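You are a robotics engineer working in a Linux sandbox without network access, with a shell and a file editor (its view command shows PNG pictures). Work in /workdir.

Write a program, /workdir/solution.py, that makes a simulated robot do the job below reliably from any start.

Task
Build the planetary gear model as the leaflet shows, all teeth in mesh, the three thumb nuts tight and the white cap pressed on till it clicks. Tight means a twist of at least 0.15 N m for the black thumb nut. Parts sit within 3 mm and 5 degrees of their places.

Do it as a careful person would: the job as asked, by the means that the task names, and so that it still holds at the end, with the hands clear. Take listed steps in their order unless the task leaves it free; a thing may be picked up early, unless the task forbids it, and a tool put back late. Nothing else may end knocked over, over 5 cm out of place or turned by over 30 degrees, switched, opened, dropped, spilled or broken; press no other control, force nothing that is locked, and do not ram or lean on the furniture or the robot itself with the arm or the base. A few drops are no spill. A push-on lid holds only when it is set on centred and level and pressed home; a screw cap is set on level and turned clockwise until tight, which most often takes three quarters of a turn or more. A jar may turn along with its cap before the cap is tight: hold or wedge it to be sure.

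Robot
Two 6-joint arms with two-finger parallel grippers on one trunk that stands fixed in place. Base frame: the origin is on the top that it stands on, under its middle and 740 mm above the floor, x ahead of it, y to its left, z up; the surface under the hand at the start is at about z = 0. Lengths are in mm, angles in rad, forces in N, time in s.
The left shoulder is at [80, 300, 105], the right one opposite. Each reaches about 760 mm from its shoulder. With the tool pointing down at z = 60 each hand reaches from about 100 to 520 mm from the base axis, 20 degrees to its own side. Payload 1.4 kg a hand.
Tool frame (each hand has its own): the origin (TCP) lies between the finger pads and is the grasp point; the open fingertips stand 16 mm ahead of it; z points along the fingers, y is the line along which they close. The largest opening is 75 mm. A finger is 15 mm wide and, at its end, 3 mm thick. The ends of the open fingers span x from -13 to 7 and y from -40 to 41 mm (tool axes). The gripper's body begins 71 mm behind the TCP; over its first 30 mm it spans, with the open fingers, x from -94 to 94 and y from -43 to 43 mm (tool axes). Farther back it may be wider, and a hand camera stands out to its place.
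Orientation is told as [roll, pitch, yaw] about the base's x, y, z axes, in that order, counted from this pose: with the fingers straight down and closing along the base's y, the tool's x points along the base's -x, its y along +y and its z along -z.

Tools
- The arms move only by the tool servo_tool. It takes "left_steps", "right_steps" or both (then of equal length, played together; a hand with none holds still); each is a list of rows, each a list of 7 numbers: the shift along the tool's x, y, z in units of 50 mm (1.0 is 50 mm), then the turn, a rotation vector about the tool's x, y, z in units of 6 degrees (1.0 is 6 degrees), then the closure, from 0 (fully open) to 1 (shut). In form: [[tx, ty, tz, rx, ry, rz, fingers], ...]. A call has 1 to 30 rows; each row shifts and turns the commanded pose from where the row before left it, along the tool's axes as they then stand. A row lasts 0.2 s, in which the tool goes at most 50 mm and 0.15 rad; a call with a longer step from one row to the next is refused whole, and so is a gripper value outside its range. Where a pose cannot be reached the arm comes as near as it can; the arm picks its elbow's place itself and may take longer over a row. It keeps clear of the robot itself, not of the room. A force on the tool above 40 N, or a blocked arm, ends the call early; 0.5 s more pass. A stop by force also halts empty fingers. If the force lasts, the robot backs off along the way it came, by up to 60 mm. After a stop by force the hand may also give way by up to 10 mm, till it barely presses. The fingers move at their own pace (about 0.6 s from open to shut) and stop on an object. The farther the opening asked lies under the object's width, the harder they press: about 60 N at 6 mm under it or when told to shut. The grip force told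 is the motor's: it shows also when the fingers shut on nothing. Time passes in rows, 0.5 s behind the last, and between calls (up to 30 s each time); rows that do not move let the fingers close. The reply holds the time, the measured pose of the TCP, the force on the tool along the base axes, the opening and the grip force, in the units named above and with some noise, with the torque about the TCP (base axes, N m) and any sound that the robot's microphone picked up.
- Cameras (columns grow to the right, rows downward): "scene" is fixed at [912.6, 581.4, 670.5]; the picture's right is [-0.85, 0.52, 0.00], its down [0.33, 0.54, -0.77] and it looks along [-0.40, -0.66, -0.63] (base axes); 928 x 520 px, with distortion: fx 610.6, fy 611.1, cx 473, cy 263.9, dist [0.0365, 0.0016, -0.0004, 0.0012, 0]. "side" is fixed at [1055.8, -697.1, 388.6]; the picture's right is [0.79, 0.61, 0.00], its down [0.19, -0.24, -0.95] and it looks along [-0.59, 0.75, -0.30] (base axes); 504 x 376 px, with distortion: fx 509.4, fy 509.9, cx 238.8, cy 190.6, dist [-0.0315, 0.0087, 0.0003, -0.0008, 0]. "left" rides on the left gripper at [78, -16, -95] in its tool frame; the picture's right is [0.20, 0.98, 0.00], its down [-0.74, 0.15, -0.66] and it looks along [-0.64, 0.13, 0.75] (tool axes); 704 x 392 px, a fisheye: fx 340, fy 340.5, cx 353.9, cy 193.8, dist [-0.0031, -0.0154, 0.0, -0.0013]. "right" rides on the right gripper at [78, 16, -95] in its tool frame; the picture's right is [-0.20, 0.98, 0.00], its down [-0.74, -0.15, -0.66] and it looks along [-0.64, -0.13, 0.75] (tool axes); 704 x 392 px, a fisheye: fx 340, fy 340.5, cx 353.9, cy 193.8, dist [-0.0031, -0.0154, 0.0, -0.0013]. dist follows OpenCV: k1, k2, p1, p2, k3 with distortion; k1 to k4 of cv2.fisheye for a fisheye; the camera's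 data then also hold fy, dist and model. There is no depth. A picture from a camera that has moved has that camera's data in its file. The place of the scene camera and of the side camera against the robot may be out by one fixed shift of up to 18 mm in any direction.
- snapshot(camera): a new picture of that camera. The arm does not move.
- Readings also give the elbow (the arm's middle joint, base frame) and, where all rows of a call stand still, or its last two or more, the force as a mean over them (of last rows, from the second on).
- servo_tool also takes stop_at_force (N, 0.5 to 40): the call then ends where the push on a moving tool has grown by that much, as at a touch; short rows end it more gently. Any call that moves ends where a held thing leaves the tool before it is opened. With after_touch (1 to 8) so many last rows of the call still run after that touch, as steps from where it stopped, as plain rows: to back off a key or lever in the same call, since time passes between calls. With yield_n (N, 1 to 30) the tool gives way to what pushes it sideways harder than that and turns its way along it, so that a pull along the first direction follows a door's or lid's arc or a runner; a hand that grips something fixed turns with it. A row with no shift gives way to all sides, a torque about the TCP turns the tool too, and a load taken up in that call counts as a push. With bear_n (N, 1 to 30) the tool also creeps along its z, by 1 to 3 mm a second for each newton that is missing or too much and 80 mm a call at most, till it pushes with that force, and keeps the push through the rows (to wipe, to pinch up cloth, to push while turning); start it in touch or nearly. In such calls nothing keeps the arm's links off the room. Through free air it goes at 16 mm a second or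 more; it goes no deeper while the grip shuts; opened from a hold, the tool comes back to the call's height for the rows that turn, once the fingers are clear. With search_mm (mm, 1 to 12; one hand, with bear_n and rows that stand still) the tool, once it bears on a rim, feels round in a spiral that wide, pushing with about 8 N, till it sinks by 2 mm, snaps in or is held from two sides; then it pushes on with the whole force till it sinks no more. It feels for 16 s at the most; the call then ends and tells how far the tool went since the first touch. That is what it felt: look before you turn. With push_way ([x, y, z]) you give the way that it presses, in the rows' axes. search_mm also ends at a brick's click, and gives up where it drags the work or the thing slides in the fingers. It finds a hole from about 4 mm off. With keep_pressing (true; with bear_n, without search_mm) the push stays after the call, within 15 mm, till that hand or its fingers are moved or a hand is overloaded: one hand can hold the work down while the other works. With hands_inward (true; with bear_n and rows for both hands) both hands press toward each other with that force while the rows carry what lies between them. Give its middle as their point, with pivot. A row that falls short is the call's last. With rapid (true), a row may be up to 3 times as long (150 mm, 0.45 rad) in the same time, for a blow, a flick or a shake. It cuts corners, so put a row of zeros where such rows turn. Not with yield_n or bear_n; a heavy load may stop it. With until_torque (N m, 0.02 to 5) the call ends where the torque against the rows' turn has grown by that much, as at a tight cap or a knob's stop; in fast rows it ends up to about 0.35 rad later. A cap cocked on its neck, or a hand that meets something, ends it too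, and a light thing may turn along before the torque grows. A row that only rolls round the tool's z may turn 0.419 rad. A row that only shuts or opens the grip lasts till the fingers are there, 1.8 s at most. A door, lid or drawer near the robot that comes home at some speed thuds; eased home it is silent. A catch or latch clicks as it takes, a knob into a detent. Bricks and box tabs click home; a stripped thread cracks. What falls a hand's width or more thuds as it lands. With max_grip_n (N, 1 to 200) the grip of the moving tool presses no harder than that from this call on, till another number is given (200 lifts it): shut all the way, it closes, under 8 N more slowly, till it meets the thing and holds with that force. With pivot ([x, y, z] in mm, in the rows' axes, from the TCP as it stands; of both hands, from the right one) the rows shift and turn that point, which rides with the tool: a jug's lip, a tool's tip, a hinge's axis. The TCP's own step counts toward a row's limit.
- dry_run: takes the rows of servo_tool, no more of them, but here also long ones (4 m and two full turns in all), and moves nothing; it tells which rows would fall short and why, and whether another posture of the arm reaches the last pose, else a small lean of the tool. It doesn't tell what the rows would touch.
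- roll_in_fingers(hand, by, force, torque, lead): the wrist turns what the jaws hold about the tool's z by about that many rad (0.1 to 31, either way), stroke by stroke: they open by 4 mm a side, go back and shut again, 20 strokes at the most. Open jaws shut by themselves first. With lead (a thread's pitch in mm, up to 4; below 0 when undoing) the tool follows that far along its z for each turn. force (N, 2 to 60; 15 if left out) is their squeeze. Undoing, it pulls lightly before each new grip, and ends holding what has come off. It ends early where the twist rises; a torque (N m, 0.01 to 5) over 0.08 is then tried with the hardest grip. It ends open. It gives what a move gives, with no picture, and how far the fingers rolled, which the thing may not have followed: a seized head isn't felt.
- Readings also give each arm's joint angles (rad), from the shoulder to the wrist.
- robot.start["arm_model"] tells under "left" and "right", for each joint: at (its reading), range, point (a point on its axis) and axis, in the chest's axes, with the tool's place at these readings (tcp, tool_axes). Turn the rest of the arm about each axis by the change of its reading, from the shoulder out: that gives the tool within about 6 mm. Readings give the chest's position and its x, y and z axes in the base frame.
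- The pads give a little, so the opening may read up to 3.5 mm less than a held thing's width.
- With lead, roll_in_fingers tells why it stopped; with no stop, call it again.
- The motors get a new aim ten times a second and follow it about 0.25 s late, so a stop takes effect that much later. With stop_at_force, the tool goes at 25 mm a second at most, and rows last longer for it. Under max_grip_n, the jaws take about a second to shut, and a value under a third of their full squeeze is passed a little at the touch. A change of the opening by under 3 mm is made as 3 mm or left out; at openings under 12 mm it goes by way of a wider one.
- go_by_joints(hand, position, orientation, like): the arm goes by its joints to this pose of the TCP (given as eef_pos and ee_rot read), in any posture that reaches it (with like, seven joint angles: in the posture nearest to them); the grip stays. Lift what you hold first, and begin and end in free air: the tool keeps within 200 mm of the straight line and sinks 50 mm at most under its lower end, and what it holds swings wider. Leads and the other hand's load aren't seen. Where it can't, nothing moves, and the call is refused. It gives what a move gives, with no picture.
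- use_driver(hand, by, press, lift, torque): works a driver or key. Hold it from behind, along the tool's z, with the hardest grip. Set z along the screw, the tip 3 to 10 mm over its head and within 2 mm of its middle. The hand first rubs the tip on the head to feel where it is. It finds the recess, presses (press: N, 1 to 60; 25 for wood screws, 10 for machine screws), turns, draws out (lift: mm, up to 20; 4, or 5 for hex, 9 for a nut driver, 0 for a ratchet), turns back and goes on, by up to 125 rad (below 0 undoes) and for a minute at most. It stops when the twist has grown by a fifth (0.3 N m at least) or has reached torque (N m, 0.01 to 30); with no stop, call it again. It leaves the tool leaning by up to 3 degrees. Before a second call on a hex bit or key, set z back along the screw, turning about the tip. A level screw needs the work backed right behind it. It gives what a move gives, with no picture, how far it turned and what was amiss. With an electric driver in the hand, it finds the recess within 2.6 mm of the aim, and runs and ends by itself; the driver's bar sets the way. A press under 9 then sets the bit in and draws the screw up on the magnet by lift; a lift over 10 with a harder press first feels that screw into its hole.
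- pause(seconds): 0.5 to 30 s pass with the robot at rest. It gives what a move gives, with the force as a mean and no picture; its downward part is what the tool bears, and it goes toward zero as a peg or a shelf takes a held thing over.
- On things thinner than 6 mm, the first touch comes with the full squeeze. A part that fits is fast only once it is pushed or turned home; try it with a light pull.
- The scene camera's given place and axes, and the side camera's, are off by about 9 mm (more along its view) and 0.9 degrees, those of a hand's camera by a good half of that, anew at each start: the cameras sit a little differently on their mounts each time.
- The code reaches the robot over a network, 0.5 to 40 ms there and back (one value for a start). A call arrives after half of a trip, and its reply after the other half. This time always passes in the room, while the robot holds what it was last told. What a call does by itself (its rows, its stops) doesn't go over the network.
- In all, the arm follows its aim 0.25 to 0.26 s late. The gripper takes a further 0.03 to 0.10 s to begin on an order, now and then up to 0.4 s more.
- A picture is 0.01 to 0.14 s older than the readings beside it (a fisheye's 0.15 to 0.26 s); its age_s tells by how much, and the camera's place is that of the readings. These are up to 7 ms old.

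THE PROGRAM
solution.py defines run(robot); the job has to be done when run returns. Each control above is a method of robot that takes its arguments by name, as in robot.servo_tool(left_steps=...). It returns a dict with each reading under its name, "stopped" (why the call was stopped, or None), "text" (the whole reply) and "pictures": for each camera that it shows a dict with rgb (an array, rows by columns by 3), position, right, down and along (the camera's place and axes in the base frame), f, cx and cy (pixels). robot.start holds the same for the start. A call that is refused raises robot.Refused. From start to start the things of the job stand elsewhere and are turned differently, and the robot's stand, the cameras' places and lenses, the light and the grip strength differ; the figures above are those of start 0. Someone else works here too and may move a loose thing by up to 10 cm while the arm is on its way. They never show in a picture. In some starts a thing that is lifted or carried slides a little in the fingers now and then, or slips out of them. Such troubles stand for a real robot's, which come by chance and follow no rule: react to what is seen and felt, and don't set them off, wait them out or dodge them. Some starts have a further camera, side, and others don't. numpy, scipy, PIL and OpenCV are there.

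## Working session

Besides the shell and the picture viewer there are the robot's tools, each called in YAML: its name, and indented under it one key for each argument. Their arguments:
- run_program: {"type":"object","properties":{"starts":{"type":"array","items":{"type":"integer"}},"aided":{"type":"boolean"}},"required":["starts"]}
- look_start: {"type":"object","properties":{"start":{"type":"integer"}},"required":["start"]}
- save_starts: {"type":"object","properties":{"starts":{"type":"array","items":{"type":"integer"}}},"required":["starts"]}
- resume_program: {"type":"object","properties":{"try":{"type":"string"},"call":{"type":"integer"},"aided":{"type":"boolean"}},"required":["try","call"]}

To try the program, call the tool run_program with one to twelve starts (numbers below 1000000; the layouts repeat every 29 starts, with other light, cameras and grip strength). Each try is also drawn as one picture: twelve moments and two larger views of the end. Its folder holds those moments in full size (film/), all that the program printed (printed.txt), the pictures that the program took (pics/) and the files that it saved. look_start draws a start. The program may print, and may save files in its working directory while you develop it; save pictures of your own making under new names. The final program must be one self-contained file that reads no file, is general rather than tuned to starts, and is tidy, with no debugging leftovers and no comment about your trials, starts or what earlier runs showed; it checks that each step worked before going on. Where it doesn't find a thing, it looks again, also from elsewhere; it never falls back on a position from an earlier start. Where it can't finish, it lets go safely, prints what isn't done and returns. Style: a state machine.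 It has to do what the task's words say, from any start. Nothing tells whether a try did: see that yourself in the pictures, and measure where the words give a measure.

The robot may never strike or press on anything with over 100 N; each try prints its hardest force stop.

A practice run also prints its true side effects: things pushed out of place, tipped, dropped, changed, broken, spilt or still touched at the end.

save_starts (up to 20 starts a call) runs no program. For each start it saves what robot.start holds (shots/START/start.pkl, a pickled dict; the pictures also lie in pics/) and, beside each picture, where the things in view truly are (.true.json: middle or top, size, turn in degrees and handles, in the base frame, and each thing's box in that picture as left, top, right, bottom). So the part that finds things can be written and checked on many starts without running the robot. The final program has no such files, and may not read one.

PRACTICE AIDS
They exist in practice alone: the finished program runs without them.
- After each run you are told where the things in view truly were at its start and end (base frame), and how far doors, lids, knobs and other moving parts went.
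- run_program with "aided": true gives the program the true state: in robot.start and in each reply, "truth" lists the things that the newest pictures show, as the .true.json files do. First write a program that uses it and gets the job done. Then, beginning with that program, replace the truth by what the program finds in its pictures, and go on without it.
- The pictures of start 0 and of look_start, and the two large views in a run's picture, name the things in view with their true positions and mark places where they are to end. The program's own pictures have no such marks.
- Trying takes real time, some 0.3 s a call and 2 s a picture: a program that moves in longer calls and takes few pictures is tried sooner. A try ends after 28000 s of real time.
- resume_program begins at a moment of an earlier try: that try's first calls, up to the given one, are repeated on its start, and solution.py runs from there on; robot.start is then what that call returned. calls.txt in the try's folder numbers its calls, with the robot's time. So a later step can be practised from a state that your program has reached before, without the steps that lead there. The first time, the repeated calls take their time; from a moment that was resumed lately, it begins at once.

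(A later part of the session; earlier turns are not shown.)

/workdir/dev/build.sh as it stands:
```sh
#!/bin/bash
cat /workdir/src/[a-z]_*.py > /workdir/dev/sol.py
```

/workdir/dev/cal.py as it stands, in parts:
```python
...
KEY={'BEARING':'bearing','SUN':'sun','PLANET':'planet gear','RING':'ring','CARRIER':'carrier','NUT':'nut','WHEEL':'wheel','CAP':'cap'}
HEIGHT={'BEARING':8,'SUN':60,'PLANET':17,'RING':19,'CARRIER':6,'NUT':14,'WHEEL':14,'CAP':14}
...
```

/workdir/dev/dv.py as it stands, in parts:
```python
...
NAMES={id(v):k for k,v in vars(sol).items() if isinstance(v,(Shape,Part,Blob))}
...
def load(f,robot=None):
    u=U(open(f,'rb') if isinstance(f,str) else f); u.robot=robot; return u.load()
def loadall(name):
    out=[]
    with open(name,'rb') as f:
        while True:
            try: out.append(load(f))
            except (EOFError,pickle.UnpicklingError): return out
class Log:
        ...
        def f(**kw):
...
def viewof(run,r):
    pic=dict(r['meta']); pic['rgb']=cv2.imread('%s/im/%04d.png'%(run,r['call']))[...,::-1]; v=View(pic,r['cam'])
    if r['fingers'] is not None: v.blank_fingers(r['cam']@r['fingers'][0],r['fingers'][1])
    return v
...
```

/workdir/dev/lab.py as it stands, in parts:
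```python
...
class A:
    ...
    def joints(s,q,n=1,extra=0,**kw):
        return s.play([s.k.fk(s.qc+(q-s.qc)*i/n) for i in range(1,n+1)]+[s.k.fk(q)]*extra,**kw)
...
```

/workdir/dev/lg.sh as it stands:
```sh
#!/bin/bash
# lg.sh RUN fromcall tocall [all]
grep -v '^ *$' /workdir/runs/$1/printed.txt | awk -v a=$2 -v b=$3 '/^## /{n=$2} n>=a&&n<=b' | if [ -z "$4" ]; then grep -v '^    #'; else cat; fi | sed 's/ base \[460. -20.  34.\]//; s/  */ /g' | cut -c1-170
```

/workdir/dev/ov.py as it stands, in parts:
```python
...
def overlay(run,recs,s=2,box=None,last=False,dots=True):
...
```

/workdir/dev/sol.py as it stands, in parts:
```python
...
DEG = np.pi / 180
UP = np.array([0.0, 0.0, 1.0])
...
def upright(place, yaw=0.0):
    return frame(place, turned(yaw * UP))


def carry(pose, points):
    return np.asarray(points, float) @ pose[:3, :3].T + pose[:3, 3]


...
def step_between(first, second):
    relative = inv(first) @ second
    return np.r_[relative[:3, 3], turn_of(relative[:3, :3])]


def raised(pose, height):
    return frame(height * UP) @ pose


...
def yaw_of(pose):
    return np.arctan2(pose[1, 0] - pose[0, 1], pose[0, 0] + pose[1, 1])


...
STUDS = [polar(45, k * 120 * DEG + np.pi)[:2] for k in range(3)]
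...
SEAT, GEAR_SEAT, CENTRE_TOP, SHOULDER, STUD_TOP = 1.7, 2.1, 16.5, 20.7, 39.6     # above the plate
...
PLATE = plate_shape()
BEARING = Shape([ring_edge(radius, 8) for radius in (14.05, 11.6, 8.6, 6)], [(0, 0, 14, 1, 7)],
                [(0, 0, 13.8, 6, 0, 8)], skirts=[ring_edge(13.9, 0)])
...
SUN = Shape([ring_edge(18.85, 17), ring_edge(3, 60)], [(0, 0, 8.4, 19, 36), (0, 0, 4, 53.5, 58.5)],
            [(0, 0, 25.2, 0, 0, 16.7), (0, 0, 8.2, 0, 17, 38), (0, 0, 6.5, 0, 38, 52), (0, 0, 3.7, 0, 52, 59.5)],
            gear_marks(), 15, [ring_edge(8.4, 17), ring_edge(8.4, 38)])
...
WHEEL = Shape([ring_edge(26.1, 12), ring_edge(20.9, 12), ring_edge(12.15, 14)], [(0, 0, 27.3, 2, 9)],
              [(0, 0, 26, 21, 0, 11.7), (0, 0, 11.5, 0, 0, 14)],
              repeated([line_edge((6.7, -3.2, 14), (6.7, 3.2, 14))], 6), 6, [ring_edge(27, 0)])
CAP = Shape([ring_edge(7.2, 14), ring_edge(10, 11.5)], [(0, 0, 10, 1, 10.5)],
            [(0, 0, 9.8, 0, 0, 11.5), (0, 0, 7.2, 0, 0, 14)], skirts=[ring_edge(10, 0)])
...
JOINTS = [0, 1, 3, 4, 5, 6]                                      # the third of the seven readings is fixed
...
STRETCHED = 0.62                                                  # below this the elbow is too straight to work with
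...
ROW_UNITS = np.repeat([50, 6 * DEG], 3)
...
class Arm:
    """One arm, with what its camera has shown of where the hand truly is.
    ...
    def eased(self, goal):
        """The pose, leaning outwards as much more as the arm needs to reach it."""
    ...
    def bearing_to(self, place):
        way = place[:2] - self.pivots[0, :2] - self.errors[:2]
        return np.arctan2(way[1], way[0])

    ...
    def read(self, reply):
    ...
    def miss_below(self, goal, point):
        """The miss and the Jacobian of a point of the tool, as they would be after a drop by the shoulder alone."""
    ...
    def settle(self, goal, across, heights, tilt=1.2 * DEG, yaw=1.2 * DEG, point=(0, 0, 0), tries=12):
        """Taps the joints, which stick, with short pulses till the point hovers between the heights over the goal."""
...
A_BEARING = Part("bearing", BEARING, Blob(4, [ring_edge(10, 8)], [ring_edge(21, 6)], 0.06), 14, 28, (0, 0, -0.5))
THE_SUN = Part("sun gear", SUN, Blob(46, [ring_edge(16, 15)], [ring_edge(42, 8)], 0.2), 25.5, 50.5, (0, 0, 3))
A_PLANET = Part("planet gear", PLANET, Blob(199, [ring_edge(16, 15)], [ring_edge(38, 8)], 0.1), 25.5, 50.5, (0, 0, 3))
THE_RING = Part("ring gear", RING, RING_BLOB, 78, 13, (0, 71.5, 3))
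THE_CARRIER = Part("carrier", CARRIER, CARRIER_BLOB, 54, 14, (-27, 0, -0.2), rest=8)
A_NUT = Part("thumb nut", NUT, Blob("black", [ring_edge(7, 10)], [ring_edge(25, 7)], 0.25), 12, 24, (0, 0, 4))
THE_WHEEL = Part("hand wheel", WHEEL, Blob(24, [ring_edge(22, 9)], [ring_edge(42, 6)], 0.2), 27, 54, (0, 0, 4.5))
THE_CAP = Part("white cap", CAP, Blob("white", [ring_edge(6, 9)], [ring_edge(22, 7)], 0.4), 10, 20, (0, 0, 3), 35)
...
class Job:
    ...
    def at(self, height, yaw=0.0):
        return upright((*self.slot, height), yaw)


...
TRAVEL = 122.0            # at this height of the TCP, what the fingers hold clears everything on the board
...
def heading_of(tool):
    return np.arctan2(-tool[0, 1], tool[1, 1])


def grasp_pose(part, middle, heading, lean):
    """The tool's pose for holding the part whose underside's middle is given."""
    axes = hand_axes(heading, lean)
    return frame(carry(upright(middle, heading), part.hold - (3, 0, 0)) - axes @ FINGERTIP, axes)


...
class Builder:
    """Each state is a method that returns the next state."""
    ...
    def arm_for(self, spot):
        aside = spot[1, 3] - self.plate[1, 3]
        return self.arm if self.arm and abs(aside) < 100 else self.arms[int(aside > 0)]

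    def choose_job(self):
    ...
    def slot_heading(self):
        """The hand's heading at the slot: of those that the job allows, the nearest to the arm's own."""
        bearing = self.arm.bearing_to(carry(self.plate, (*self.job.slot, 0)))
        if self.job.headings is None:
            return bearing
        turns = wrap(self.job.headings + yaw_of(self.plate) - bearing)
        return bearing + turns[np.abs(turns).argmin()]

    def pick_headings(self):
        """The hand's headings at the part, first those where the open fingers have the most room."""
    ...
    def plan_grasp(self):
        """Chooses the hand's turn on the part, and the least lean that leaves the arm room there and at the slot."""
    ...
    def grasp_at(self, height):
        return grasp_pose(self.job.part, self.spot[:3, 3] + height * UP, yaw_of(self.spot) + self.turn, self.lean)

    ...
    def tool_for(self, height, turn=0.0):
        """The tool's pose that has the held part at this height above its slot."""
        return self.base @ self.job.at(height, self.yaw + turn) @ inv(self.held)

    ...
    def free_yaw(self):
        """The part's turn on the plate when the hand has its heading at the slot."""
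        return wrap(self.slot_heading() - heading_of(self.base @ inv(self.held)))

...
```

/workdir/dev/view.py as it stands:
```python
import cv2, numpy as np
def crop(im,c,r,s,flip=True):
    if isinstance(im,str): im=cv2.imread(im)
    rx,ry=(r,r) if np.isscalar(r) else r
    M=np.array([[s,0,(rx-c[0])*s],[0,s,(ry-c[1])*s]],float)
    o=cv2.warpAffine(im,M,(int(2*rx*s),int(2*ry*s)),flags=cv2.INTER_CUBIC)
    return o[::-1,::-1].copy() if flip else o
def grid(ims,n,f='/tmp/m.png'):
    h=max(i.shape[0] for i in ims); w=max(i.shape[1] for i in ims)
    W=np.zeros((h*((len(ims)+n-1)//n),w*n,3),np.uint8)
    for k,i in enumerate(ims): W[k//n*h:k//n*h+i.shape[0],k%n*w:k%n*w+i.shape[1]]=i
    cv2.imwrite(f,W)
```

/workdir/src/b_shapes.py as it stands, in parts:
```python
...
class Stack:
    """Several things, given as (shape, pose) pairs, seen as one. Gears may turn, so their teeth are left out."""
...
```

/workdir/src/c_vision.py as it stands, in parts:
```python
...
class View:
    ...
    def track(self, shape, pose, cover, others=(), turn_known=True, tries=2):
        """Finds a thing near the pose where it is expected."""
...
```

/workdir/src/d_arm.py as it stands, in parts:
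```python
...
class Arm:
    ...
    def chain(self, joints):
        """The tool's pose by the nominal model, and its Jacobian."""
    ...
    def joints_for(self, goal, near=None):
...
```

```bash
        arm, job, half, stops = self.arm, self.job, 25 * DEG, 0
        for _ in range(30):
            arm.grip(ROUND_NUT)
            arm.move(self.nut_pose(job.seat, half), stride=20)
            arm.settle(self.nut_pose(job.seat, half), 1.2, (-1.2, 1.2), 2 * DEG, 4 * DEG, FINGERTIP)
            arm.grip(0)
            self.held = inv(arm.tool) @ self.base @ job.at(job.seat)
            if abs(arm.opening + 1 - A_NUT.width) > 4:
                raise Trouble("the thumb nut is not in the fingers")
            stops = stops + 1 if arm.twist(carry(self.base, (*job.slot, job.seat)), 2 * half, TIGHT) else 0
            arm.relax()
            if stops == 2:
                return self.let_go
        raise Trouble("the thumb nut does not get tight")

    # -- letting go

    def release(self):
        """Opens the fingers and raises them; tells where the part was."""
        arm = self.arm
        pose = arm.tool if self.held is None else arm.tool @ self.held
        arm.grip(max(arm.opening, self.job.part.width + 10))
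        self.spot, self.held, self.engaged = upright(pose[:3, 3], yaw_of(pose)), None, False
        arm.move(arm.eased(raised(arm.tool, 25)), stride=6)

    def let_go(self):
        """Lets go, and sees that the part stays at its place."""
        job, shape = self.job, self.job.part.shape
        self.release()
        view = self.look_at_plate(self.spot)
        home = job.at(job.seat, yaw_of(inv(self.base) @ self.spot))
        fit = view.track(shape, self.base @ home, spread(1, 2, DEG, 3 * DEG), [(self.stack(), self.base)],
                         job.part is THE_CARRIER)
        off = step_between(self.base @ home, fit.pose)
        if fit.support < 0.5 or norm(off[:2]) > 2.5 or off[2] > 1.5 or norm(off[3:5]) > 4 * DEG:
            raise Trouble(f"the {job.part.name} does not sit at its place")
        self.built.append((job.part, job.at(job.seat)))
        self.steps[0].remove(job)
        return self.choose_job

    def put_back(self):
        """Lowers the held part to where it was taken from."""
        arm, goal = self.arm, self.spot @ inv(self.held)
        if apart(arm.tool, goal) > 10:
            arm.travel(raised(goal, 14), TRAVEL)
        arm.settle(goal, 3, (1, 9), 3 * DEG, 5 * DEG, tries=5)
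        arm.lower(1 - arm.miss(goal, arm.joints)[0][2], 1)

    def recover(self):
        """After a mishap with a part: carries it again, or lets go of it and takes it afresh from where it is."""
        arm, job = self.arm, self.job
        arm.relax()
        if self.held is not None and arm.opening > 3 and not self.engaged:
            if job.failures % 2 and job.failures < PATIENCE and abs(arm.opening + 1 - job.part.width) < 4:
                return self.carry_part
            self.put_back()
        spot, lost = self.spot, self.held is not None
        self.release()
        if not lost:
            self.spot = spot
        elif not self.at_slot(self.spot, 10):
            self.spot[2, 3] = BOARD
        return self.find_part if job.failures < PATIENCE else self.tidy_up

    # -- the end

    def tidy_up(self):
        """Puts the leaflet back and takes the hands away."""
        if self.arm:
            self.withdraw(0)
            self.bring_leaflet(self.arm, self.leaflet_home[1, 3])
            self.arm.fold(PARKED)
        return self.report

    def report(self):
        left = [job.part.name for step in self.steps for job in step]
        print(f"Not done: {', '.join(left)}." if left else "The model is built.")
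        for arm in self.arms:
            if arm.closure > 0:
                try:
                    arm.grip(OPEN)
                except (Trouble, self.robot.Refused) as trouble:
                    print(trouble)


def run(robot):
    builder = Builder(robot)
    state = builder.survey
    while state:
        state = builder.advance(state)
E
python - <<'E'
def sub(path,old,new,n=1):
    s=open(path).read(); assert s.count(old)>=1,(path,old); open(path,'w').write(s.replace(old,new,n))
A='/workdir/src/d_arm.py'
sub(A,'def swing(self, poses, opening, **options):','def swing(self, poses, opening):')
sub(A,'path[-1] - SAG], opening, **options)','path[-1] - SAG], opening, rapid=True)')
D='/workdir/dev/dv.py'
sub(D,'''    def i2(s,pic,pose=None):
        init(s,pic,pose);''','''    def i2(s,pic,*a):
        init(s,pic,*a);''')
sub(D,"shape=shape if id(shape) in NAMES else None,start=pose,cover=cover,others=[o for o in others if id(o[0]) in NAMES]","shape=shape,start=pose,cover=cover,others=list(others)")
sub(D,"NAMES.get(id(shape),'?')","NAMES.get(id(shape),'STACK')")
sub(D,"def truth(b):",'''    twist=Arm.twist
    def w2(a,*x):
        h=heading_of(a.tool); ok=twist(a,*x); print('    twist',ok,'%.1f'%(wrap(h-heading_of(a.tool))/DEG),'M',a.moment,'F',a.force,a.opening,a.squeeze); return ok
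    Arm.twist=w2
    swing=Arm.swing
    def sw2(a,poses,opening):
        swing(a,poses,opening); m=a.miss(poses[-1],a.joints)[0]
        if opening<30: print('    #  swing',m[:3],'M %.2f'%a.moment[2],a.force,a.opening,a.squeeze)
    Arm.swing=sw2
    let=Builder.look_at_plate
    def l2(b,pose):
        v=let(b,pose)
        if b.held is None: print('   => %d released'%b.robot.n,truth(b))
        return v
    Builder.look_at_plate=l2
def truth(b):''')
sub('/workdir/dev/ov.py',"if r['shape'] is PLATE else","if r['shape'] is PLATE or isinstance(r['shape'],Stack) else")
E
dev/build.sh; python -c "
import sys; sys.path.insert(0,'dev'); import dv"; python -m pyflakes dev/sol.py 2>&1 | head
```

```text
python3.13: No module named pyflakes
```

```bash
cd /workdir/dev; cat > stk.py <<'E'
from dv import *
from cal import KEY,HEIGHT
SEATS={'BEARING':SEAT,'SUN':GEAR_SEAT,'PLANET':GEAR_SEAT,'RING':0,'CARRIER':SHOULDER,'NUT':SHOULDER+6,'WHEEL':GEAR_SEAT+38,'CAP':54.8}
slots=np.array(STUDS+[(0,0)])
for run in sys.argv[1:]:
    run='/workdir/runs/'+run; R=loadall(run+'/fits.pkl'); L={n:e for n,_,_,e in loadall(run+'/log.pkl')}; out={}
    for i,r in enumerate(R[:-1]):
        q=R[i+1]
        if r['shape'] is not PLATE or q['call']!=r['call'] or q['shape'] is PLATE or len(r['others'])<2: continue
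        name=NAMES[id(q['shape'])]; tr=L[r['call']].get('truth') or []
        B=[t for t in tr if 'base' in t['name']]; c=[t for t in tr if KEY[name] in t['name']]
        if not B or not c or len(out.get(name,[]))>=14: continue
        mem=[(PLATE,np.eye(4))]
        for s,T in r['others'][:-1]:
            p=carry(inv(r['start']),T[:3,3]); mem.append((s,upright((*slots[norm(slots-p[:2],axis=1).argmin()],SEATS[NAMES[id(s)]]))))
        v=viewof(run,r); t0=time.time(); f=v.track(Stack(mem),r['start'],r['cover'],r['others'][-1:],tries=1); dt=time.time()-t0
        part=r['cam']@inv(q['cam'])@q['fit'].pose; mid=carry(part,(0,0,HEIGHT[name]/2))
        O=np.array([*B[0]['centre'][:2],18.4+B[0]['centre'][2]-34]); e0,e1=carry(inv(r['fit'].pose),mid),carry(inv(f.pose),mid)
        t=min(c,key=lambda t:norm(t['centre']-O-e1)); m=t['centre']-O
        out.setdefault(name,[]).append([*(e0-m),*(e1-m),r['fit'].support,f.support,f.count,dt])
    for name,D in out.items():
        D=np.array(D); print(run[-11:],name,len(D),'old',D[:,:3].mean(0),D[:,:3].std(0),'new',D[:,3:6].mean(0),D[:,3:6].std(0),'sup',D[:,6:].mean(0),'min %.2f'%D[:,7].min())
E
python stk.py 019_start0 019_start1 020_start15 020_start10 020_start12 020_start13 2>&1 | cut -c1-200
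```

```text
/019_start0 BEARING 14 old [0.2  0.17 0.18] [0.45 0.22 0.24] new [0.26 0.16 0.16] [0.35 0.23 0.19] sup [  0.83   0.83 453.57   0.08] min 0.79
/019_start0 SUN 7 old [ 1.64  0.2  -0.15] [0.22 0.27 0.34] new [ 1.21  0.16 -0.16] [0.32 0.25 0.33] sup [  0.87   0.83 534.57   0.09] min 0.80
/019_start0 PLANET 14 old [ 1.04 -0.12 -0.15] [0.26 0.32 0.4 ] new [ 0.92 -0.22 -0.23] [0.26 0.39 0.39] sup [  0.84   0.72 430.     0.09] min 0.66
/019_start1 NUT 7 old [ 0.91 -0.33 -0.59] [0.28 0.31 0.39] new [ 1.08 -0.54 -0.27] [0.21 0.26 0.27] sup [  0.83   0.86 515.71   0.08] min 0.83
020_start15 BEARING 14 old [-1.12 -0.    1.51] [0.53 0.42 0.4 ] new [-1.42  0.12  1.35] [0.49 0.32 0.38] sup [  0.8    0.83 415.36   0.08] min 0.80
020_start15 PLANET 14 old [-0.55  0.18  1.14] [0.68 0.46 0.21] new [-0.71  0.17  1.  ] [0.81 0.44 0.25] sup [  0.84   0.8  357.64   0.08] min 0.65
020_start15 RING 7 old [-1.84  0.4   0.18] [0.64 0.42 0.49] new [-1.84  0.5  -0.16] [0.21 0.17 0.22] sup [  0.78   0.81 360.43   0.09] min 0.73
020_start10 NUT 14 old [ 0.95 -0.41 -0.29] [0.48 0.34 0.31] new [ 1.17 -0.57 -0.24] [0.38 0.39 0.32] sup [  0.82   0.85 436.93   0.08] min 0.82
020_start12 SUN 5 old [0.39 0.46 0.49] [0.43 0.32 0.28] new [0.25 0.36 0.51] [0.22 0.38 0.3 ] sup [  0.8    0.78 276.4    0.08] min 0.73
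020_start12 WHEEL 7 old [0.54 0.45 0.45] [0.33 0.23 0.33] new [-0.3   0.41  0.43] [0.26 0.26 0.31] sup [  0.89   0.85 291.     0.08] min 0.75
020_start12 CAP 10 old [0.19 0.73 0.72] [0.34 0.35 0.31] new [-0.57  1.42 -0.09] [0.42 0.29 0.24] sup [  0.88   0.78 462.4    0.09] min 0.71
020_start13 SUN 6 old [ 0.25 -0.13  0.2 ] [0.11 0.36 0.25] new [ 0.22 -0.18  0.21] [0.1  0.31 0.26] sup [  0.84   0.83 284.83   0.08] min 0.80
020_start13 WHEEL 5 old [ 0.69 -0.49  0.32] [0.17 0.31 0.32] new [ 0.16 -0.46  0.24] [0.29 0.45 0.37] sup [  0.85   0.82 285.8    0.08] min 0.72
020_start13 CAP 14 old [ 0.45 -0.42  0.42] [0.33 0.19 0.36] new [ 0.48 -0.02 -0.18] [0.41 0.85 0.8 ] sup [  0.84   0.68 470.14   0.09] min 0.51
```

```bash
cd /workdir/dev; ./lg.sh 020_start13 0 3000 | awk '/find_part hand/{p=1} p' | grep -v settle | cut -c1-130 | sed 's/ F \[.*\] w [0-9.]*//' | grep -v '^## .* \(line_up\|pass_gate\)' | head -48; cat > /tmp/v.py <<'E'
import sys; sys.path.insert(0,'/workdir/dev')
from dv import *
from ov import overlay
from view import grid
run='/workdir/runs/020_start13'; R=loadall(run+'/fits.pkl'); ims=[]
for i,r in enumerate(R[:-1]):
    q=R[i+1]
    if r['shape'] is PLATE and q['shape'] is CAP and q['call']==r['call']:
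        st=Stack([(PLATE,np.eye(4)),(BEARING,upright((0,0,SEAT))),(SUN,upright((0,0,GEAR_SEAT))),(WHEEL,upright((0,0,40.1)))])
        f=viewof(run,r).track(st,r['start'],r['cover'],r['others'][-1:],tries=1)
        if len(ims)==0 or (f.support<.6 and len(ims)<3): ims.append(overlay(run,[dict(r,shape=st,fit=f,others=r['others'][-1:]),q],2.4,(230,130,480,392))); print(r['call'],f.support)
grid(ims,3)
E
python /tmp/v.py
```

```text
## 185 find_part hand wheel [0 0] t=229 real=495
## 188 take_part hand wheel [0 0] t=233 real=499
## 203 carry_part hand wheel [0 0] t=249 real=528
 => 206 off [-0.17 -3.36 82.53] tip [-0.97 0.81] yaw -0.1 TRUE [-1. -3.] z 81.6 yaw 73.0 tilt 1
 => 209 off [-1.13 1.28 68.19] tip [ 0.22 -0.17] yaw -0.6 TRUE [-2. 2.] z 67.6 yaw 78.0 tilt 0
 => 219 off [ 1.26 -0.86 49.52] tip [ 1.35 -1.12] yaw -0.4 TRUE [ 1. -1.] z 48.6 yaw 78.0 tilt 2
## 219 push_home hand wheel [0 0] t=266 real=574
 => 224 off [-0.21 0.23 41.08] tip [ 0.25 -0.32] yaw -0.5 TRUE [-1. 1.] z 40.6 yaw 78.0 tilt 0
## 224 let_go hand wheel [0 0] t=272 real=602
## 228 choose_job hand wheel [0 0] t=277 real=609
## 228 find_part white cap [0 0] t=277 real=609
## 231 take_part white cap [0 0] t=281 real=613
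## 243 carry_part white cap [0 0] t=295 real=633
 => 246 off [-0.34 -6.8 84.4 ] tip [-2.03 2.45] yaw -0.2 TRUE [-1. -6.] z 83.6 yaw 60.0 tilt 3
 => 249 off [ 2.17 -3.91 80.79] tip [-1.12 1.26] yaw -0.1 TRUE [ 1. -3.] z 79.6 yaw 60.0 tilt 1
 => 260 off [ 1.71 0.55 63.67] tip [ 1.08 -1.15] yaw 1.7 TRUE [1. 1.] z 62.6 yaw 62.0 tilt 2
 [263] heard: snap
 => 273 off [ 0.34 0.62 64.33] tip [-1.45 0.27] yaw -0.0 TRUE [0. 1.] z 62.6 yaw 60.0 tilt 4
 => 278 off [-0.52 -0.57 64.82] tip [-1.82 1.22] yaw 0.8 TRUE [-1. 0.] z 63.6 yaw 61.0 tilt 4
 => 292 off [ 0.82 -1.42 67.92] tip [-0.91 1.26] yaw 1.7 TRUE [ 1. -1.] z 66.6 yaw 62.0 tilt 3
 => 298 off [ 4.4 -3.69 65.54] tip [0.07 0.7 ] yaw 1.8 TRUE [ 4. -3.] z 64.6 yaw 63.0 tilt 2
 => 303 off [-0.16 -0.25 63.1 ] tip [ 1.25 -1.04] yaw -0.0 TRUE [-1. 0.] z 61.6 yaw 61.0 tilt 4
 => 308 off [ 2.2 -2.58 57.74] tip [ 1.49 -1.08] yaw -0.1 TRUE [ 2. -2.] z 56.6 yaw 61.0 tilt 4
## 308 push_home white cap [0 0] t=358 real=816
 => 313 off [ 0.62 -1.19 57.01] tip [-0.17 0.16] yaw 0.0 TRUE [ 0. -1.] z 56.6 yaw 61.0 tilt 2
 => 318 off [ 0.36 -1.28 55.44] tip [0.34 0.05] yaw -0.0 TRUE [ 0. -1.] z 54.6 yaw 62.0 tilt 2
 => 323 off [ 0.37 -1.13 55.3 ] tip [0.14 0.39] yaw 0.1 TRUE [ 0. -1.] z 54.6 yaw 62.0 tilt 1
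 [324] stopped in row 10 (left hand): the arm was blocked (hand on something outside); the commanded pose is now the measured one
 => 328 off [ 0.2 -1.32 55.23] tip [ 0.38 -0.3 ] yaw -0.0 TRUE [ 0. -1.] z 54.6 yaw 62.0 tilt 1
 [329] stopped in row 8 (left hand): the arm was blocked (hand on something outside); the commanded pose is now the measured one
 => 333 off [ 0.49 -1.3 54.97] tip [ 0.12 -0.64] yaw 0.0 TRUE [ 0. -1.] z 54.6 yaw 62.0 tilt 1
## 333 let_go white cap [0 0] t=388 real=967
## 337 choose_job white cap [0 0] t=392 real=975
## 337 tidy_up white cap [0 0] t=392 real=975
END call 356 t=428 real=1017
246 0.9029126213592233
273 0.5379609544468547
278 0.5446623093681917
```

View /tmp/m.png

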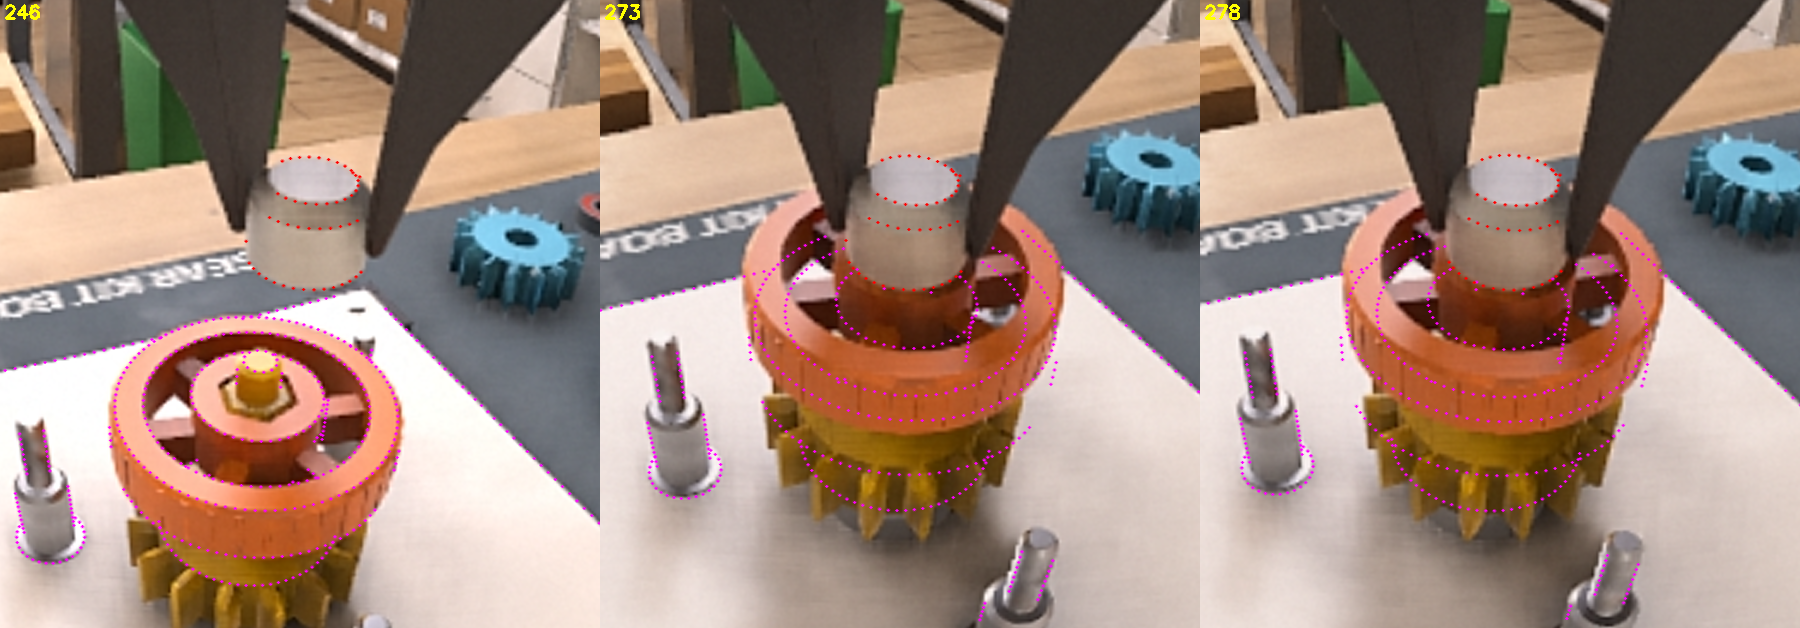

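```bash
cd /workdir/dev; python - <<'E' | cut -c1-170
from dv import *
for n,name,kw,e in loadall('/workdir/runs/020_start13/log.pkl'):
    if 248<=n<=272 and name=='servo_tool':
        t=[t for t in e.get('truth',[]) if 'cap' in t['name']]
        print(n,np.array(e['left_eef_pos']),np.array(e['left_force']),np.array(e['left_joint angles'])[[0,1,3,4,5,6]]*1000,(np.array(kw['left_steps'])[0,:3]*50).round(0),e.get('heard',''))
E
```

```text
250 [462.4 -31.5 120.5] [-4.4  2.8 -2.8] [ 689.  881.  588. 1243. 1555.  -63.] [22.  3. 28.] 
251 [462.6 -30.4 124.7] [-5.2  4.4 -3.2] [ 689.  873.  588. 1246. 1562.  -54.] [  2.   5. -14.] 
252 [463.4 -30.9 129.2] [-7.2  5.9 -3.3] [ 689.  871.  576. 1248. 1562.  -54.] [ 3.  0. 12.] 
253 [459.4 -28.8 114. ] [-3.8  3.4 -3.1] [ 691.  878.  616. 1241. 1564.  -52.] [-1.  0. 12.] 
254 [460.1 -28.5 115.5] [-1.1  1.5 -0.7] [ 688.  880.  607. 1246. 1564.  -45.] [21.  7. 17.] 
255 [461.2 -28.3 119.1] [-7.2  6.4 -4.3] [ 688.  874.  604. 1244. 1562.  -45.] [17. -0. 12.] 
256 [459.7 -28.5 110.3] [-3.3  3.1 -3.3] [ 689.  880.  627. 1236. 1562.  -51.] [ 6. -8. 17.] 
257 [459.2 -28.  115.6] [-4.5  2.8 -2.5] [ 691.  878.  609. 1250. 1566.  -51.] [11.  5.  2.] 
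258 [458.  -26.5 108. ] [-4.1  2.9 -3. ] [ 689.  881.  632. 1243. 1566.  -44.] [ 8.  8. 15.] 
261 [460.  -29.4 114.3] [-3.3  2.3 -1.6] [ 689.  881.  611. 1241. 1552.  -73.] [ 1. -6.  3.] 
262 [459.8 -29.5 120.1] [-4.5  5.2 -1.7] [ 691.  867.  614. 1239. 1557.  -66.] [  6.  -6. -15.] 
263 [457.6 -29.2 106.3] [-5.3  3.7 -5.4] [ 691.  871.  658. 1218. 1557.  -56.] [ 9.  3. 16.] snap
264 [458.9 -29.2 109.3] [-3.8  2.  -2.9] [ 691.  873.  646. 1222. 1559.  -56.] [  0.   6. -22.] 
265 [458.2 -28.4 112.6] [-6.5  5.6 -4.1] [ 691.  850.  675. 1204. 1559.  -56.] [  6.   5. -17.] 
266 [458.2 -29.8 115. ] [-4.5  4.5 -2.8] [ 693.  857.  651. 1218. 1559.  -56.] [19. -1. 22.] 
267 [454.4 -26.5 102.7] [ 1.8 -2.2 -1. ] [ 691.  862.  686. 1216. 1559.  -52.] [17.  7. 12.] 
268 [454.1 -25.3 106.5] [-4.7  3.3 -3.1] [ 691.  846.  702. 1208. 1559.  -52.] [-17.   7. -23.] 
269 [454.4 -26.5 109.2] [ 5.6 -4.4  2.8] [ 691.  829.  723. 1189. 1559.  -52.] [-22.   1. -26.] 
270 [454.8 -26.6 108.9] [ 0.1  1.7 -1.5] [ 693.  829.  728. 1183. 1559.  -63.] [-10.   2.   1.] 
271 [456.2 -27.  109.1] [ 2.9 -1.6  0.5] [ 693.  829.  726. 1178. 1559.  -73.] [-9.  2.  2.] 
```

```bash
cd /workdir/dev; cat > taps.py <<'E'
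from dv import *
# replays the taps from the logs: pulse size and motion of each joint
class R: pass
for run in sys.argv[1:]:
    run='/workdir/runs/'+run; L=loadall(run+'/log.pkl'); b=load(sorted(glob.glob(run+'/ck/*'))[-1])[2]
    for a in b.arms:
        s=a.side; prev=None; rows=[]; cmd=None
        for n,name,kw,e in L:
            if s+'_joint angles' not in e: continue
            q=np.array(e[s+'_joint angles'])[JOINTS]; st=kw.get(s+'_steps')
            if st is not None and kw.get('rapid') and len(st)==2 and prev is not None:
                J=a.chain(prev)[1]; T=a.chain(prev)[0][:3,:3]; r=np.array(st[1][:6])*ROW_UNITS
                back=-np.linalg.solve(J,np.r_[T@r[:3],T@r[3:]]); rows.append([back,q-prev])
            prev=q
        if len(rows)<25: continue
        A=np.array(rows)*1000; out=''
        for j in(1,2):
            for sg in(1,-1):
                m=A[:,0,j]*sg>12; mv=A[m,1,j]*sg
                if m.sum(): out+=' | j%d%+d n%d pulse %.0f mv %s'%(j,sg,m.sum(),np.median(A[m,0,j]*sg),np.quantile(mv,[.1,.5,.9,1]).round().astype(int))
        print(run[-11:],s[0],len(A),a.breakaway[:,1:3].ravel()*1000//1,out)
E
python taps.py 019_start0 019_start1 019_start2 020_start9 020_start10 020_start12 020_start13 020_start14 020_start15 | cut -c1-230 | sed 's/  */ /g'
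```

```text
/019_start0 r 166 [76. 38. 45. 22.] | j1+1 n22 pulse 56 mv [ 3 9 19 24] | j1-1 n34 pulse 58 mv [ 0 5 32 51] | j2+1 n5 pulse 31 mv [-1 7 27 33] | j2-1 n25 pulse 26 mv [-55 -3 4 10]
/019_start0 l 57 [57. 38. 65. 42.] | j1+1 n15 pulse 62 mv [-3 7 18 28] | j1-1 n13 pulse 43 mv [-2 4 9 19] | j2+1 n5 pulse 62 mv [ 8 12 14 14] | j2-1 n9 pulse 14 mv [-13 0 6 10]
/019_start1 l 140 [61. 38. 48. 33.] | j1+1 n36 pulse 60 mv [ 3 10 20 27] | j1-1 n10 pulse 54 mv [ 1 5 9 28] | j2-1 n4 pulse 20 mv [-49 0 0 0]
/019_start2 l 189 [49. 38. 61. 45.] | j1+1 n29 pulse 67 mv [ 0 6 30 35] | j1-1 n34 pulse 63 mv [-1 3 28 35] | j2+1 n15 pulse 49 mv [-5 7 17 31] | j2-1 n36 pulse 23 mv [-8 -1 6 19]
/020_start9 l 109 [43. 64. 70. 33.] | j1+1 n23 pulse 68 mv [ 0 7 18 31] | j1-1 n24 pulse 47 mv [ 1 10 23 47] | j2-1 n23 pulse 41 mv [-18 -5 0 18]
020_start10 l 134 [61. 38. 54. 50.] | j1+1 n39 pulse 69 mv [ 2 10 24 42] | j1-1 n31 pulse 54 mv [ 1 7 22 35] | j2+1 n12 pulse 40 mv [ 0 11 30 37] | j2-1 n29 pulse 24 mv [-3 0 8 16]
020_start12 l 95 [54. 38. 47. 38.] | j1+1 n16 pulse 63 mv [ 1 10 25 32] | j1-1 n39 pulse 63 mv [ 0 0 14 28] | j2-1 n33 pulse 41 mv [-4 0 0 2]
020_start13 l 104 [48. 33. 50. 49.] | j1+1 n28 pulse 62 mv [ 0 7 28 41] | j1-1 n23 pulse 62 mv [ 0 8 21 23] | j2+1 n15 pulse 64 mv [-9 14 38 44] | j2-1 n30 pulse 23 mv [-5 4 26 58]
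020_start14 r 148 [75. 38. 57. 44.] | j1+1 n21 pulse 61 mv [ 1 9 19 28] | j1-1 n48 pulse 59 mv [ 0 2 26 45] | j2+1 n19 pulse 51 mv [ 0 9 41 45] | j2-1 n39 pulse 42 mv [-6 0 6 14]
020_start15 r 291 [87. 64. 27. 19.] | j1+1 n15 pulse 38 mv [10 18 28 31] | j1-1 n106 pulse 65 mv [ 0 4 19 39] | j2+1 n3 pulse 53 mv [15 29 30 30] | j2-1 n169 pulse 50 mv [-18 0 14 56]
```

```bash
cd /workdir; cat > dev/sub.py <<'E'
def sub(path,old,new,n=1):
    path={'a':'a_geometry','b':'b_shapes','c':'c_vision','d':'d_arm','e':'e_parts','f':'f_builder'}.get(path) and '/workdir/src/%s.py'%{'a':'a_geometry','b':'b_shapes','c':'c_vision','d':'d_arm','e':'e_parts','f':'f_builder'}[path] or path
    s=open(path).read(); assert s.count(old)>=1,(path,old); assert n!=1 or s.count(old)==1,('many',old); open(path,'w').write(s.replace(old,new))
E
cd dev; python - <<'E'
from sub import sub
sub('d','''point=(0, 0, 0), tries=12):
        """Taps the joints, which stick, with short pulses till the point hovers between the heights over the goal."""
        scale = 1 / np.array([across, across, np.ptp(heights) / 2, tilt, tilt, yaw])
        for _ in range(tries):
            miss, jacobian = self.miss_below(goal, point)
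''','''point=(0, 0, 0), tries=12, wary=False):
        """Taps the joints, which stick, with short pulses till the point hovers between the heights over the goal.

        If wary, it ends as soon as the point has sunk below the goal or something is heard.
        """
        scale, heard = 1 / np.array([across, across, np.ptp(heights) / 2, tilt, tilt, yaw]), self.heard
        for taps in range(tries):
            miss, jacobian = self.miss_below(goal, point)
            if wary and taps and (miss[2] > 0.5 or self.heard != heard):
                return False
''')
sub('d','wanted = np.minimum(0.85 * np.abs(step), 0.03)','wanted = np.minimum(0.85 * np.abs(step), LONGEST_TAP)')
sub('d','-0.005, 0.004)','-0.007, 0.004)')
sub('d','''SCATTER = ''','''LONGEST_TAP = np.array([30, 18, 18, 30, 30, 30]) / 1000          # the most that one pulse is asked to do
SCATTER = ''')
sub('f','''arm.settle(goal, gate.play, (1, 4 + 2 * gate.play), yaw=job.twist, point=self.held[:3, 3])
            if gate.play > 0.9:
                break
''','''settled = arm.settle(goal, gate.play, (2.5, 8), yaw=job.twist, point=self.held[:3, 3], wary=True)
            if settled and gate.play > 0.9:
                break
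''')
sub('f','''        for pick in self.pick_headings():
            poses = [(self.spot[:3, 3] + 10 * UP, pick), (top, heading - swing), (top, heading + swing)]
            for lean in np.arange(20, 45) * DEG:
                if all(self.arm.room(grasp_pose(job.part, place, way, lean)) > 0.14 for place, way in poses):
                    self.turn, self.lean = pick - yaw_of(self.spot), lean
                    return
''','''        for pick in self.pick_headings():
            poses = [(self.spot[:3, 3] + 10 * UP, pick), (top, heading - swing), (top, heading + swing)]
            for room, lean in product((0.24, 0.12), np.arange(20, 45) * DEG):
                if all(self.arm.room(grasp_pose(job.part, place, way, lean)) > room for place, way in poses):
                    self.turn, self.lean = pick - yaw_of(self.spot), lean
                    return
''')
sub('f','''(*job.slot, job.gates[0].height + 4))''','''(*job.slot, job.gates[0].height + 5))''')
sub('a','import cv2\n','from itertools import product\n\nimport cv2\n')
E
./build.sh; cat > plan.py <<'E'
from dv import *
import sol
class R:
    def __init__(s,st): s.start=st
st=pickle.load(open('/workdir/shots/0/start.pkl','rb')); b=Builder(R(st)); b.plate=upright((460,-20,18.4))
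spots={A_BEARING:[(555,-240),(555,-300),(555,-360),(555,125)],THE_SUN:[(375,135)],A_PLANET:[(370,-170),(455,-170),(540,-170)],THE_RING:[(415,-312)],THE_CARRIER:[(404.6,275)],A_NUT:[(555,195),(555,255),(555,315)],THE_WHEEL:[(470,140)],THE_CAP:[(495,235)]}
b.loose=[(p,upright((*xy,9+p.rest))) for p,v in spots.items() for xy in v]
while b.choose_job()!=b.tidy_up:
    b.arm=a=b.arm_for(b.spot); j=b.job; t=time.time(); b.plan_grasp(); dt=time.time()-t
    g=b.grasp_at(0); b.held=inv(g)@b.spot; b.base=b.plate; b.yaw=b.free_yaw()
    print(j.part.name,a.side,b.spot[:2,3],j.slot,'lean %.0f pick %.0f (bearing %.0f) slot %.0f'%(b.lean/DEG,b.turn/DEG,a.bearing_to(b.spot[:3,3])/DEG,b.slot_heading()/DEG),'room',[round(a.room(x),2) for x in(g,b.grasp_at(50),b.tool_for(j.seat),b.tool_for(max(j.gates[0].height,STUD_TOP)+14))],
      'eased',[round(norm(step_between(x,a.eased(x))[3:])/DEG) for x in(raised(g,TRAVEL-g[2,3]),raised(b.tool_for(0),TRAVEL-b.tool_for(0)[2,3]))],'%.1fs'%dt)
    b.built.append((j.part,j.at(j.seat))); b.steps[0].remove(j)
E
python plan.py | cut -c1-200
```

```text
bearing right [ 555. -240.] [-45.   0.] lean 20 pick 7 (bearing 7) slot 38 room [np.float64(0.53), np.float64(0.34), np.float64(0.75), np.float64(0.56)] eased [0, 0] 0.0s
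bearing right [ 555. -300.] [ 22.5  -38.97] lean 20 pick 0 (bearing 0) slot 30 room [np.float64(0.56), np.float64(0.37), np.float64(0.59), np.float64(0.39)] eased [0, 0] 0.0s
bearing right [ 555. -360.] [0 0] lean 20 pick -7 (bearing -7) slot 35 room [np.float64(0.53), np.float64(0.34), np.float64(0.58), np.float64(0.37)] eased [0, 0] 0.0s
bearing left [555. 125.] [22.5  38.97] lean 21 pick -19 (bearing -19) slot -34 room [np.float64(0.34), np.float64(0.08), np.float64(0.46), np.float64(0.23)] eased [6, 2] 0.0s
sun gear left [375. 135.] [0 0] lean 20 pick -28 (bearing -28) slot -39 room [np.float64(0.92), np.float64(0.73), np.float64(0.36), np.float64(0.08)] eased [0, 4] 0.0s
planet gear right [ 455. -170.] [ 22.5  -38.97] lean 32 pick 18 (bearing 18) slot -30 room [np.float64(1.08), np.float64(0.99), np.float64(0.57), np.float64(0.36)] eased [0, 0] 0.0s
planet gear right [ 540. -170.] [22.5  38.97] lean 26 pick 15 (bearing 15) slot 36 room [np.float64(0.75), np.float64(0.59), np.float64(0.47), np.float64(0.24)] eased [0, 0] 0.0s
planet gear right [ 370. -170.] [-45.   0.] lean 20 pick 23 (bearing 23) slot 30 room [np.float64(0.94), np.float64(0.74), np.float64(0.73), np.float64(0.54)] eased [0, 0] 0.0s
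ring gear right [ 415. -312.] [0 0] lean 20 pick -2 (bearing -2) slot 30 room [np.float64(0.91), np.float64(0.72), np.float64(0.47), np.float64(0.22)] eased [0, 2] 0.0s
carrier left [404.6 275. ] [0 0] lean 24 pick 0 (bearing -4) slot -0 room [np.float64(0.86), np.float64(0.8), np.float64(0.51), np.float64(0.24)] eased [0, 0] 0.0s
thumb nut left [555. 195.] [-45.   0.] lean 20 pick -12 (bearing -12) slot -42 room [np.float64(0.46), np.float64(0.24), np.float64(0.56), np.float64(0.44)] eased [2, 0] 0.0s
thumb nut left [555. 255.] [22.5  38.97] lean 21 pick -5 (bearing -5) slot -34 room [np.float64(0.57), np.float64(0.38), np.float64(0.35), np.float64(0.2)] eased [0, 2] 0.0s
thumb nut left [555. 315.] [ 22.5  -38.97] lean 31 pick 2 (bearing 2) slot -40 room [np.float64(0.92), np.float64(0.77), np.float64(0.37), np.float64(0.24)] eased [0, 0] 0.1s
hand wheel left [470. 140.] [0 0] lean 27 pick -21 (bearing -21) slot -39 room [np.float64(1.0), np.float64(0.82), np.float64(0.51), np.float64(0.34)] eased [0, 0] 0.0s
white cap left [495. 235.] [0 0] lean 25 pick -8 (bearing -8) slot -39 room [np.float64(0.95), np.float64(0.77), np.float64(0.36), np.float64(0.24)] eased [0, 0] 0.0s
```

```bash
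cd /workdir/dev; python - <<'E'
from sub import sub
sub('d','(self.limits[:, 1] - joints).min(), joints[2] - STRETCHED)','(self.limits[:, 1] - joints).min(), 0.55 * (joints[2] - STRETCHED))')
sub('f','product((0.24, 0.12),','product((0.14, 0.05),')
E
./build.sh; python plan.py | sed 's/np.float64//g' | cut -c1-150; ./lg.sh 019_start0 400 740 | grep -A2 'carry_part planet' | cut -c1-120;  python - <<'E'
from dv import *
class R:
    def __init__(s,st): s.start=st
st=pickle.load(open('/workdir/shots/0/start.pkl','rb')); a=Arm(R(st),'right'); print(a.limits.T)
for h in(-30,90):
    for lean in(20,24,28,32,36):
        print(h,lean,[a.joints_for(grasp_pose(A_PLANET,np.array([482.5,-59,z]),(h+d)*DEG,lean*DEG),a.zero) for z,d in((63,9*np.sign(h)),(20,0))])
for f in sorted(glob.glob('/workdir/runs/019_start0/ck/*push_home*'))[-3:]:
    b=load(f)[2]; print(b.job.part.name,b.job.slot,b.lean/DEG,heading_of(b.arm.tool)/DEG)
E
```

```text
bearing right [ 555. -240.] [-45.   0.] lean 20 pick 7 (bearing 7) slot 38 room [(0.29), (0.19), (0.46), (0.36)] eased [2, 0] 0.0s
bearing right [ 555. -300.] [ 22.5  -38.97] lean 20 pick 0 (bearing 0) slot 30 room [(0.31), (0.21), (0.33), (0.21)] eased [0, 0] 0.0s
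bearing right [ 555. -360.] [0 0] lean 20 pick -7 (bearing -7) slot 35 room [(0.29), (0.19), (0.32), (0.21)] eased [2, 0] 0.0s
bearing left [555. 125.] [22.5  38.97] lean 21 pick -19 (bearing -19) slot -34 room [(0.18), (0.04), (0.25), (0.13)] eased [6, 2] 0.0s
sun gear left [375. 135.] [0 0] lean 20 pick -28 (bearing -28) slot -39 room [(0.74), (0.66), (0.2), (0.04)] eased [0, 4] 0.0s
planet gear right [ 455. -170.] [ 22.5  -38.97] lean 30 pick 18 (bearing 18) slot -30 room [(0.72), (0.64), (0.31), (0.2)] eased [0, 0] 0.0s
planet gear right [ 540. -170.] [22.5  38.97] lean 26 pick 15 (bearing 15) slot 36 room [(0.41), (0.32), (0.26), (0.13)] eased [0, 2] 0.0s
planet gear right [ 370. -170.] [-45.   0.] lean 20 pick 23 (bearing 23) slot 30 room [(0.79), (0.71), (0.45), (0.35)] eased [0, 0] 0.0s
ring gear right [ 415. -312.] [0 0] lean 20 pick -2 (bearing -2) slot 30 room [(0.72), (0.64), (0.26), (0.12)] eased [0, 2] 0.0s
carrier left [404.6 275. ] [0 0] lean 25 pick 0 (bearing -4) slot -0 room [(0.84), (0.79), (0.3), (0.16)] eased [0, 0] 0.0s
thumb nut left [555. 195.] [-45.   0.] lean 20 pick -12 (bearing -12) slot -42 room [(0.25), (0.13), (0.31), (0.24)] eased [2, 0] 0.0s
thumb nut left [555. 255.] [22.5  38.97] lean 22 pick -5 (bearing -5) slot -34 room [(0.33), (0.23), (0.22), (0.14)] eased [0, 0] 0.0s
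thumb nut left [555. 315.] [ 22.5  -38.97] lean 31 pick 2 (bearing 2) slot -40 room [(0.5), (0.42), (0.2), (0.13)] eased [0, 2] 0.1s
hand wheel left [470. 140.] [0 0] lean 27 pick -21 (bearing -21) slot -39 room [(0.61), (0.53), (0.28), (0.18)] eased [0, 0] 0.0s
white cap left [495. 235.] [0 0] lean 25 pick -8 (bearing -8) slot -39 room [(0.58), (0.51), (0.2), (0.13)] eased [0, 0] 0.0s
## 484 carry_part planet gear [ 22.5 -38.97] t=612 real=1244
 => 487 off [ 3.61 5.32 62.73] tip [-1.01 -0.83] yaw 0.6 F [3.3 3.4 2.6] w 49.3 TRUE [2.5 4.97] z 61.6 yaw 42.0 tilt 2
## 487 line_up planet gear [ 22.5 -38.97] t=616 real=1252
--
## 663 carry_part planet gear [22.5 38.97] t=791 real=2028
 => 666 off [-5.17 -1.69 47.71] tip [1.11 0.84] yaw 4.4 F [-1.7 -0.8 -2. ] w 49.4 TRUE [-5.5 -0.97] z 46.6 yaw 112.0 til
## 666 line_up planet gear [22.5 38.97] t=795 real=2036
[[-2.58 -1.54  0.03 -1.54  0.03 -2.06]
 [ 3.02  2.06  3.05  1.54  3.11  2.06]]
-30 20 [array([0.56, 0.89, 0.68, 1.45, 1.9 , 1.22]), array([0.55, 0.81, 1.  , 1.16, 1.88, 1.05])]
-30 24 [array([0.58, 0.85, 0.77, 1.39, 1.97, 1.24]), array([0.58, 0.77, 1.08, 1.09, 1.94, 1.07])]
-30 28 [array([0.61, 0.81, 0.84, 1.34, 2.04, 1.26]), array([0.6 , 0.74, 1.15, 1.03, 2.01, 1.08])]
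-30 32 [array([0.64, 0.78, 0.91, 1.29, 2.11, 1.27]), array([0.63, 0.7 , 1.22, 0.97, 2.08, 1.09])]
-30 36 [array([0.66, 0.76, 0.97, 1.25, 2.18, 1.29]), array([0.65, 0.68, 1.29, 0.91, 2.14, 1.1 ])]
90 20 [array([ 0.48,  0.9 ,  0.67,  1.46,  1.24, -1.23]), array([ 0.48,  0.82,  0.99,  1.17,  1.26, -1.06])]
90 24 [array([ 0.45,  0.85,  0.76,  1.4 ,  1.17, -1.25]), array([ 0.46,  0.77,  1.07,  1.1 ,  1.2 , -1.08])]
90 28 [array([ 0.43,  0.82,  0.83,  1.35,  1.1 , -1.27]), array([ 0.43,  0.74,  1.15,  1.04,  1.13, -1.09])]
90 32 [array([ 0.4 ,  0.79,  0.9 ,  1.3 ,  1.03, -1.29]), array([ 0.41,  0.71,  1.21,  0.98,  1.06, -1.1 ])]
90 36 [array([ 0.37,  0.77,  0.95,  1.26,  0.96, -1.3 ]), array([ 0.38,  0.68,  1.28,  0.92,  0.99, -1.11])]
sun gear [0 0] 20.0 -37.70398006599854
planet gear [ 22.5  -38.97] 32.0 -17.992568352282444
planet gear [22.5  38.97] 27.0 37.20232521544082
```

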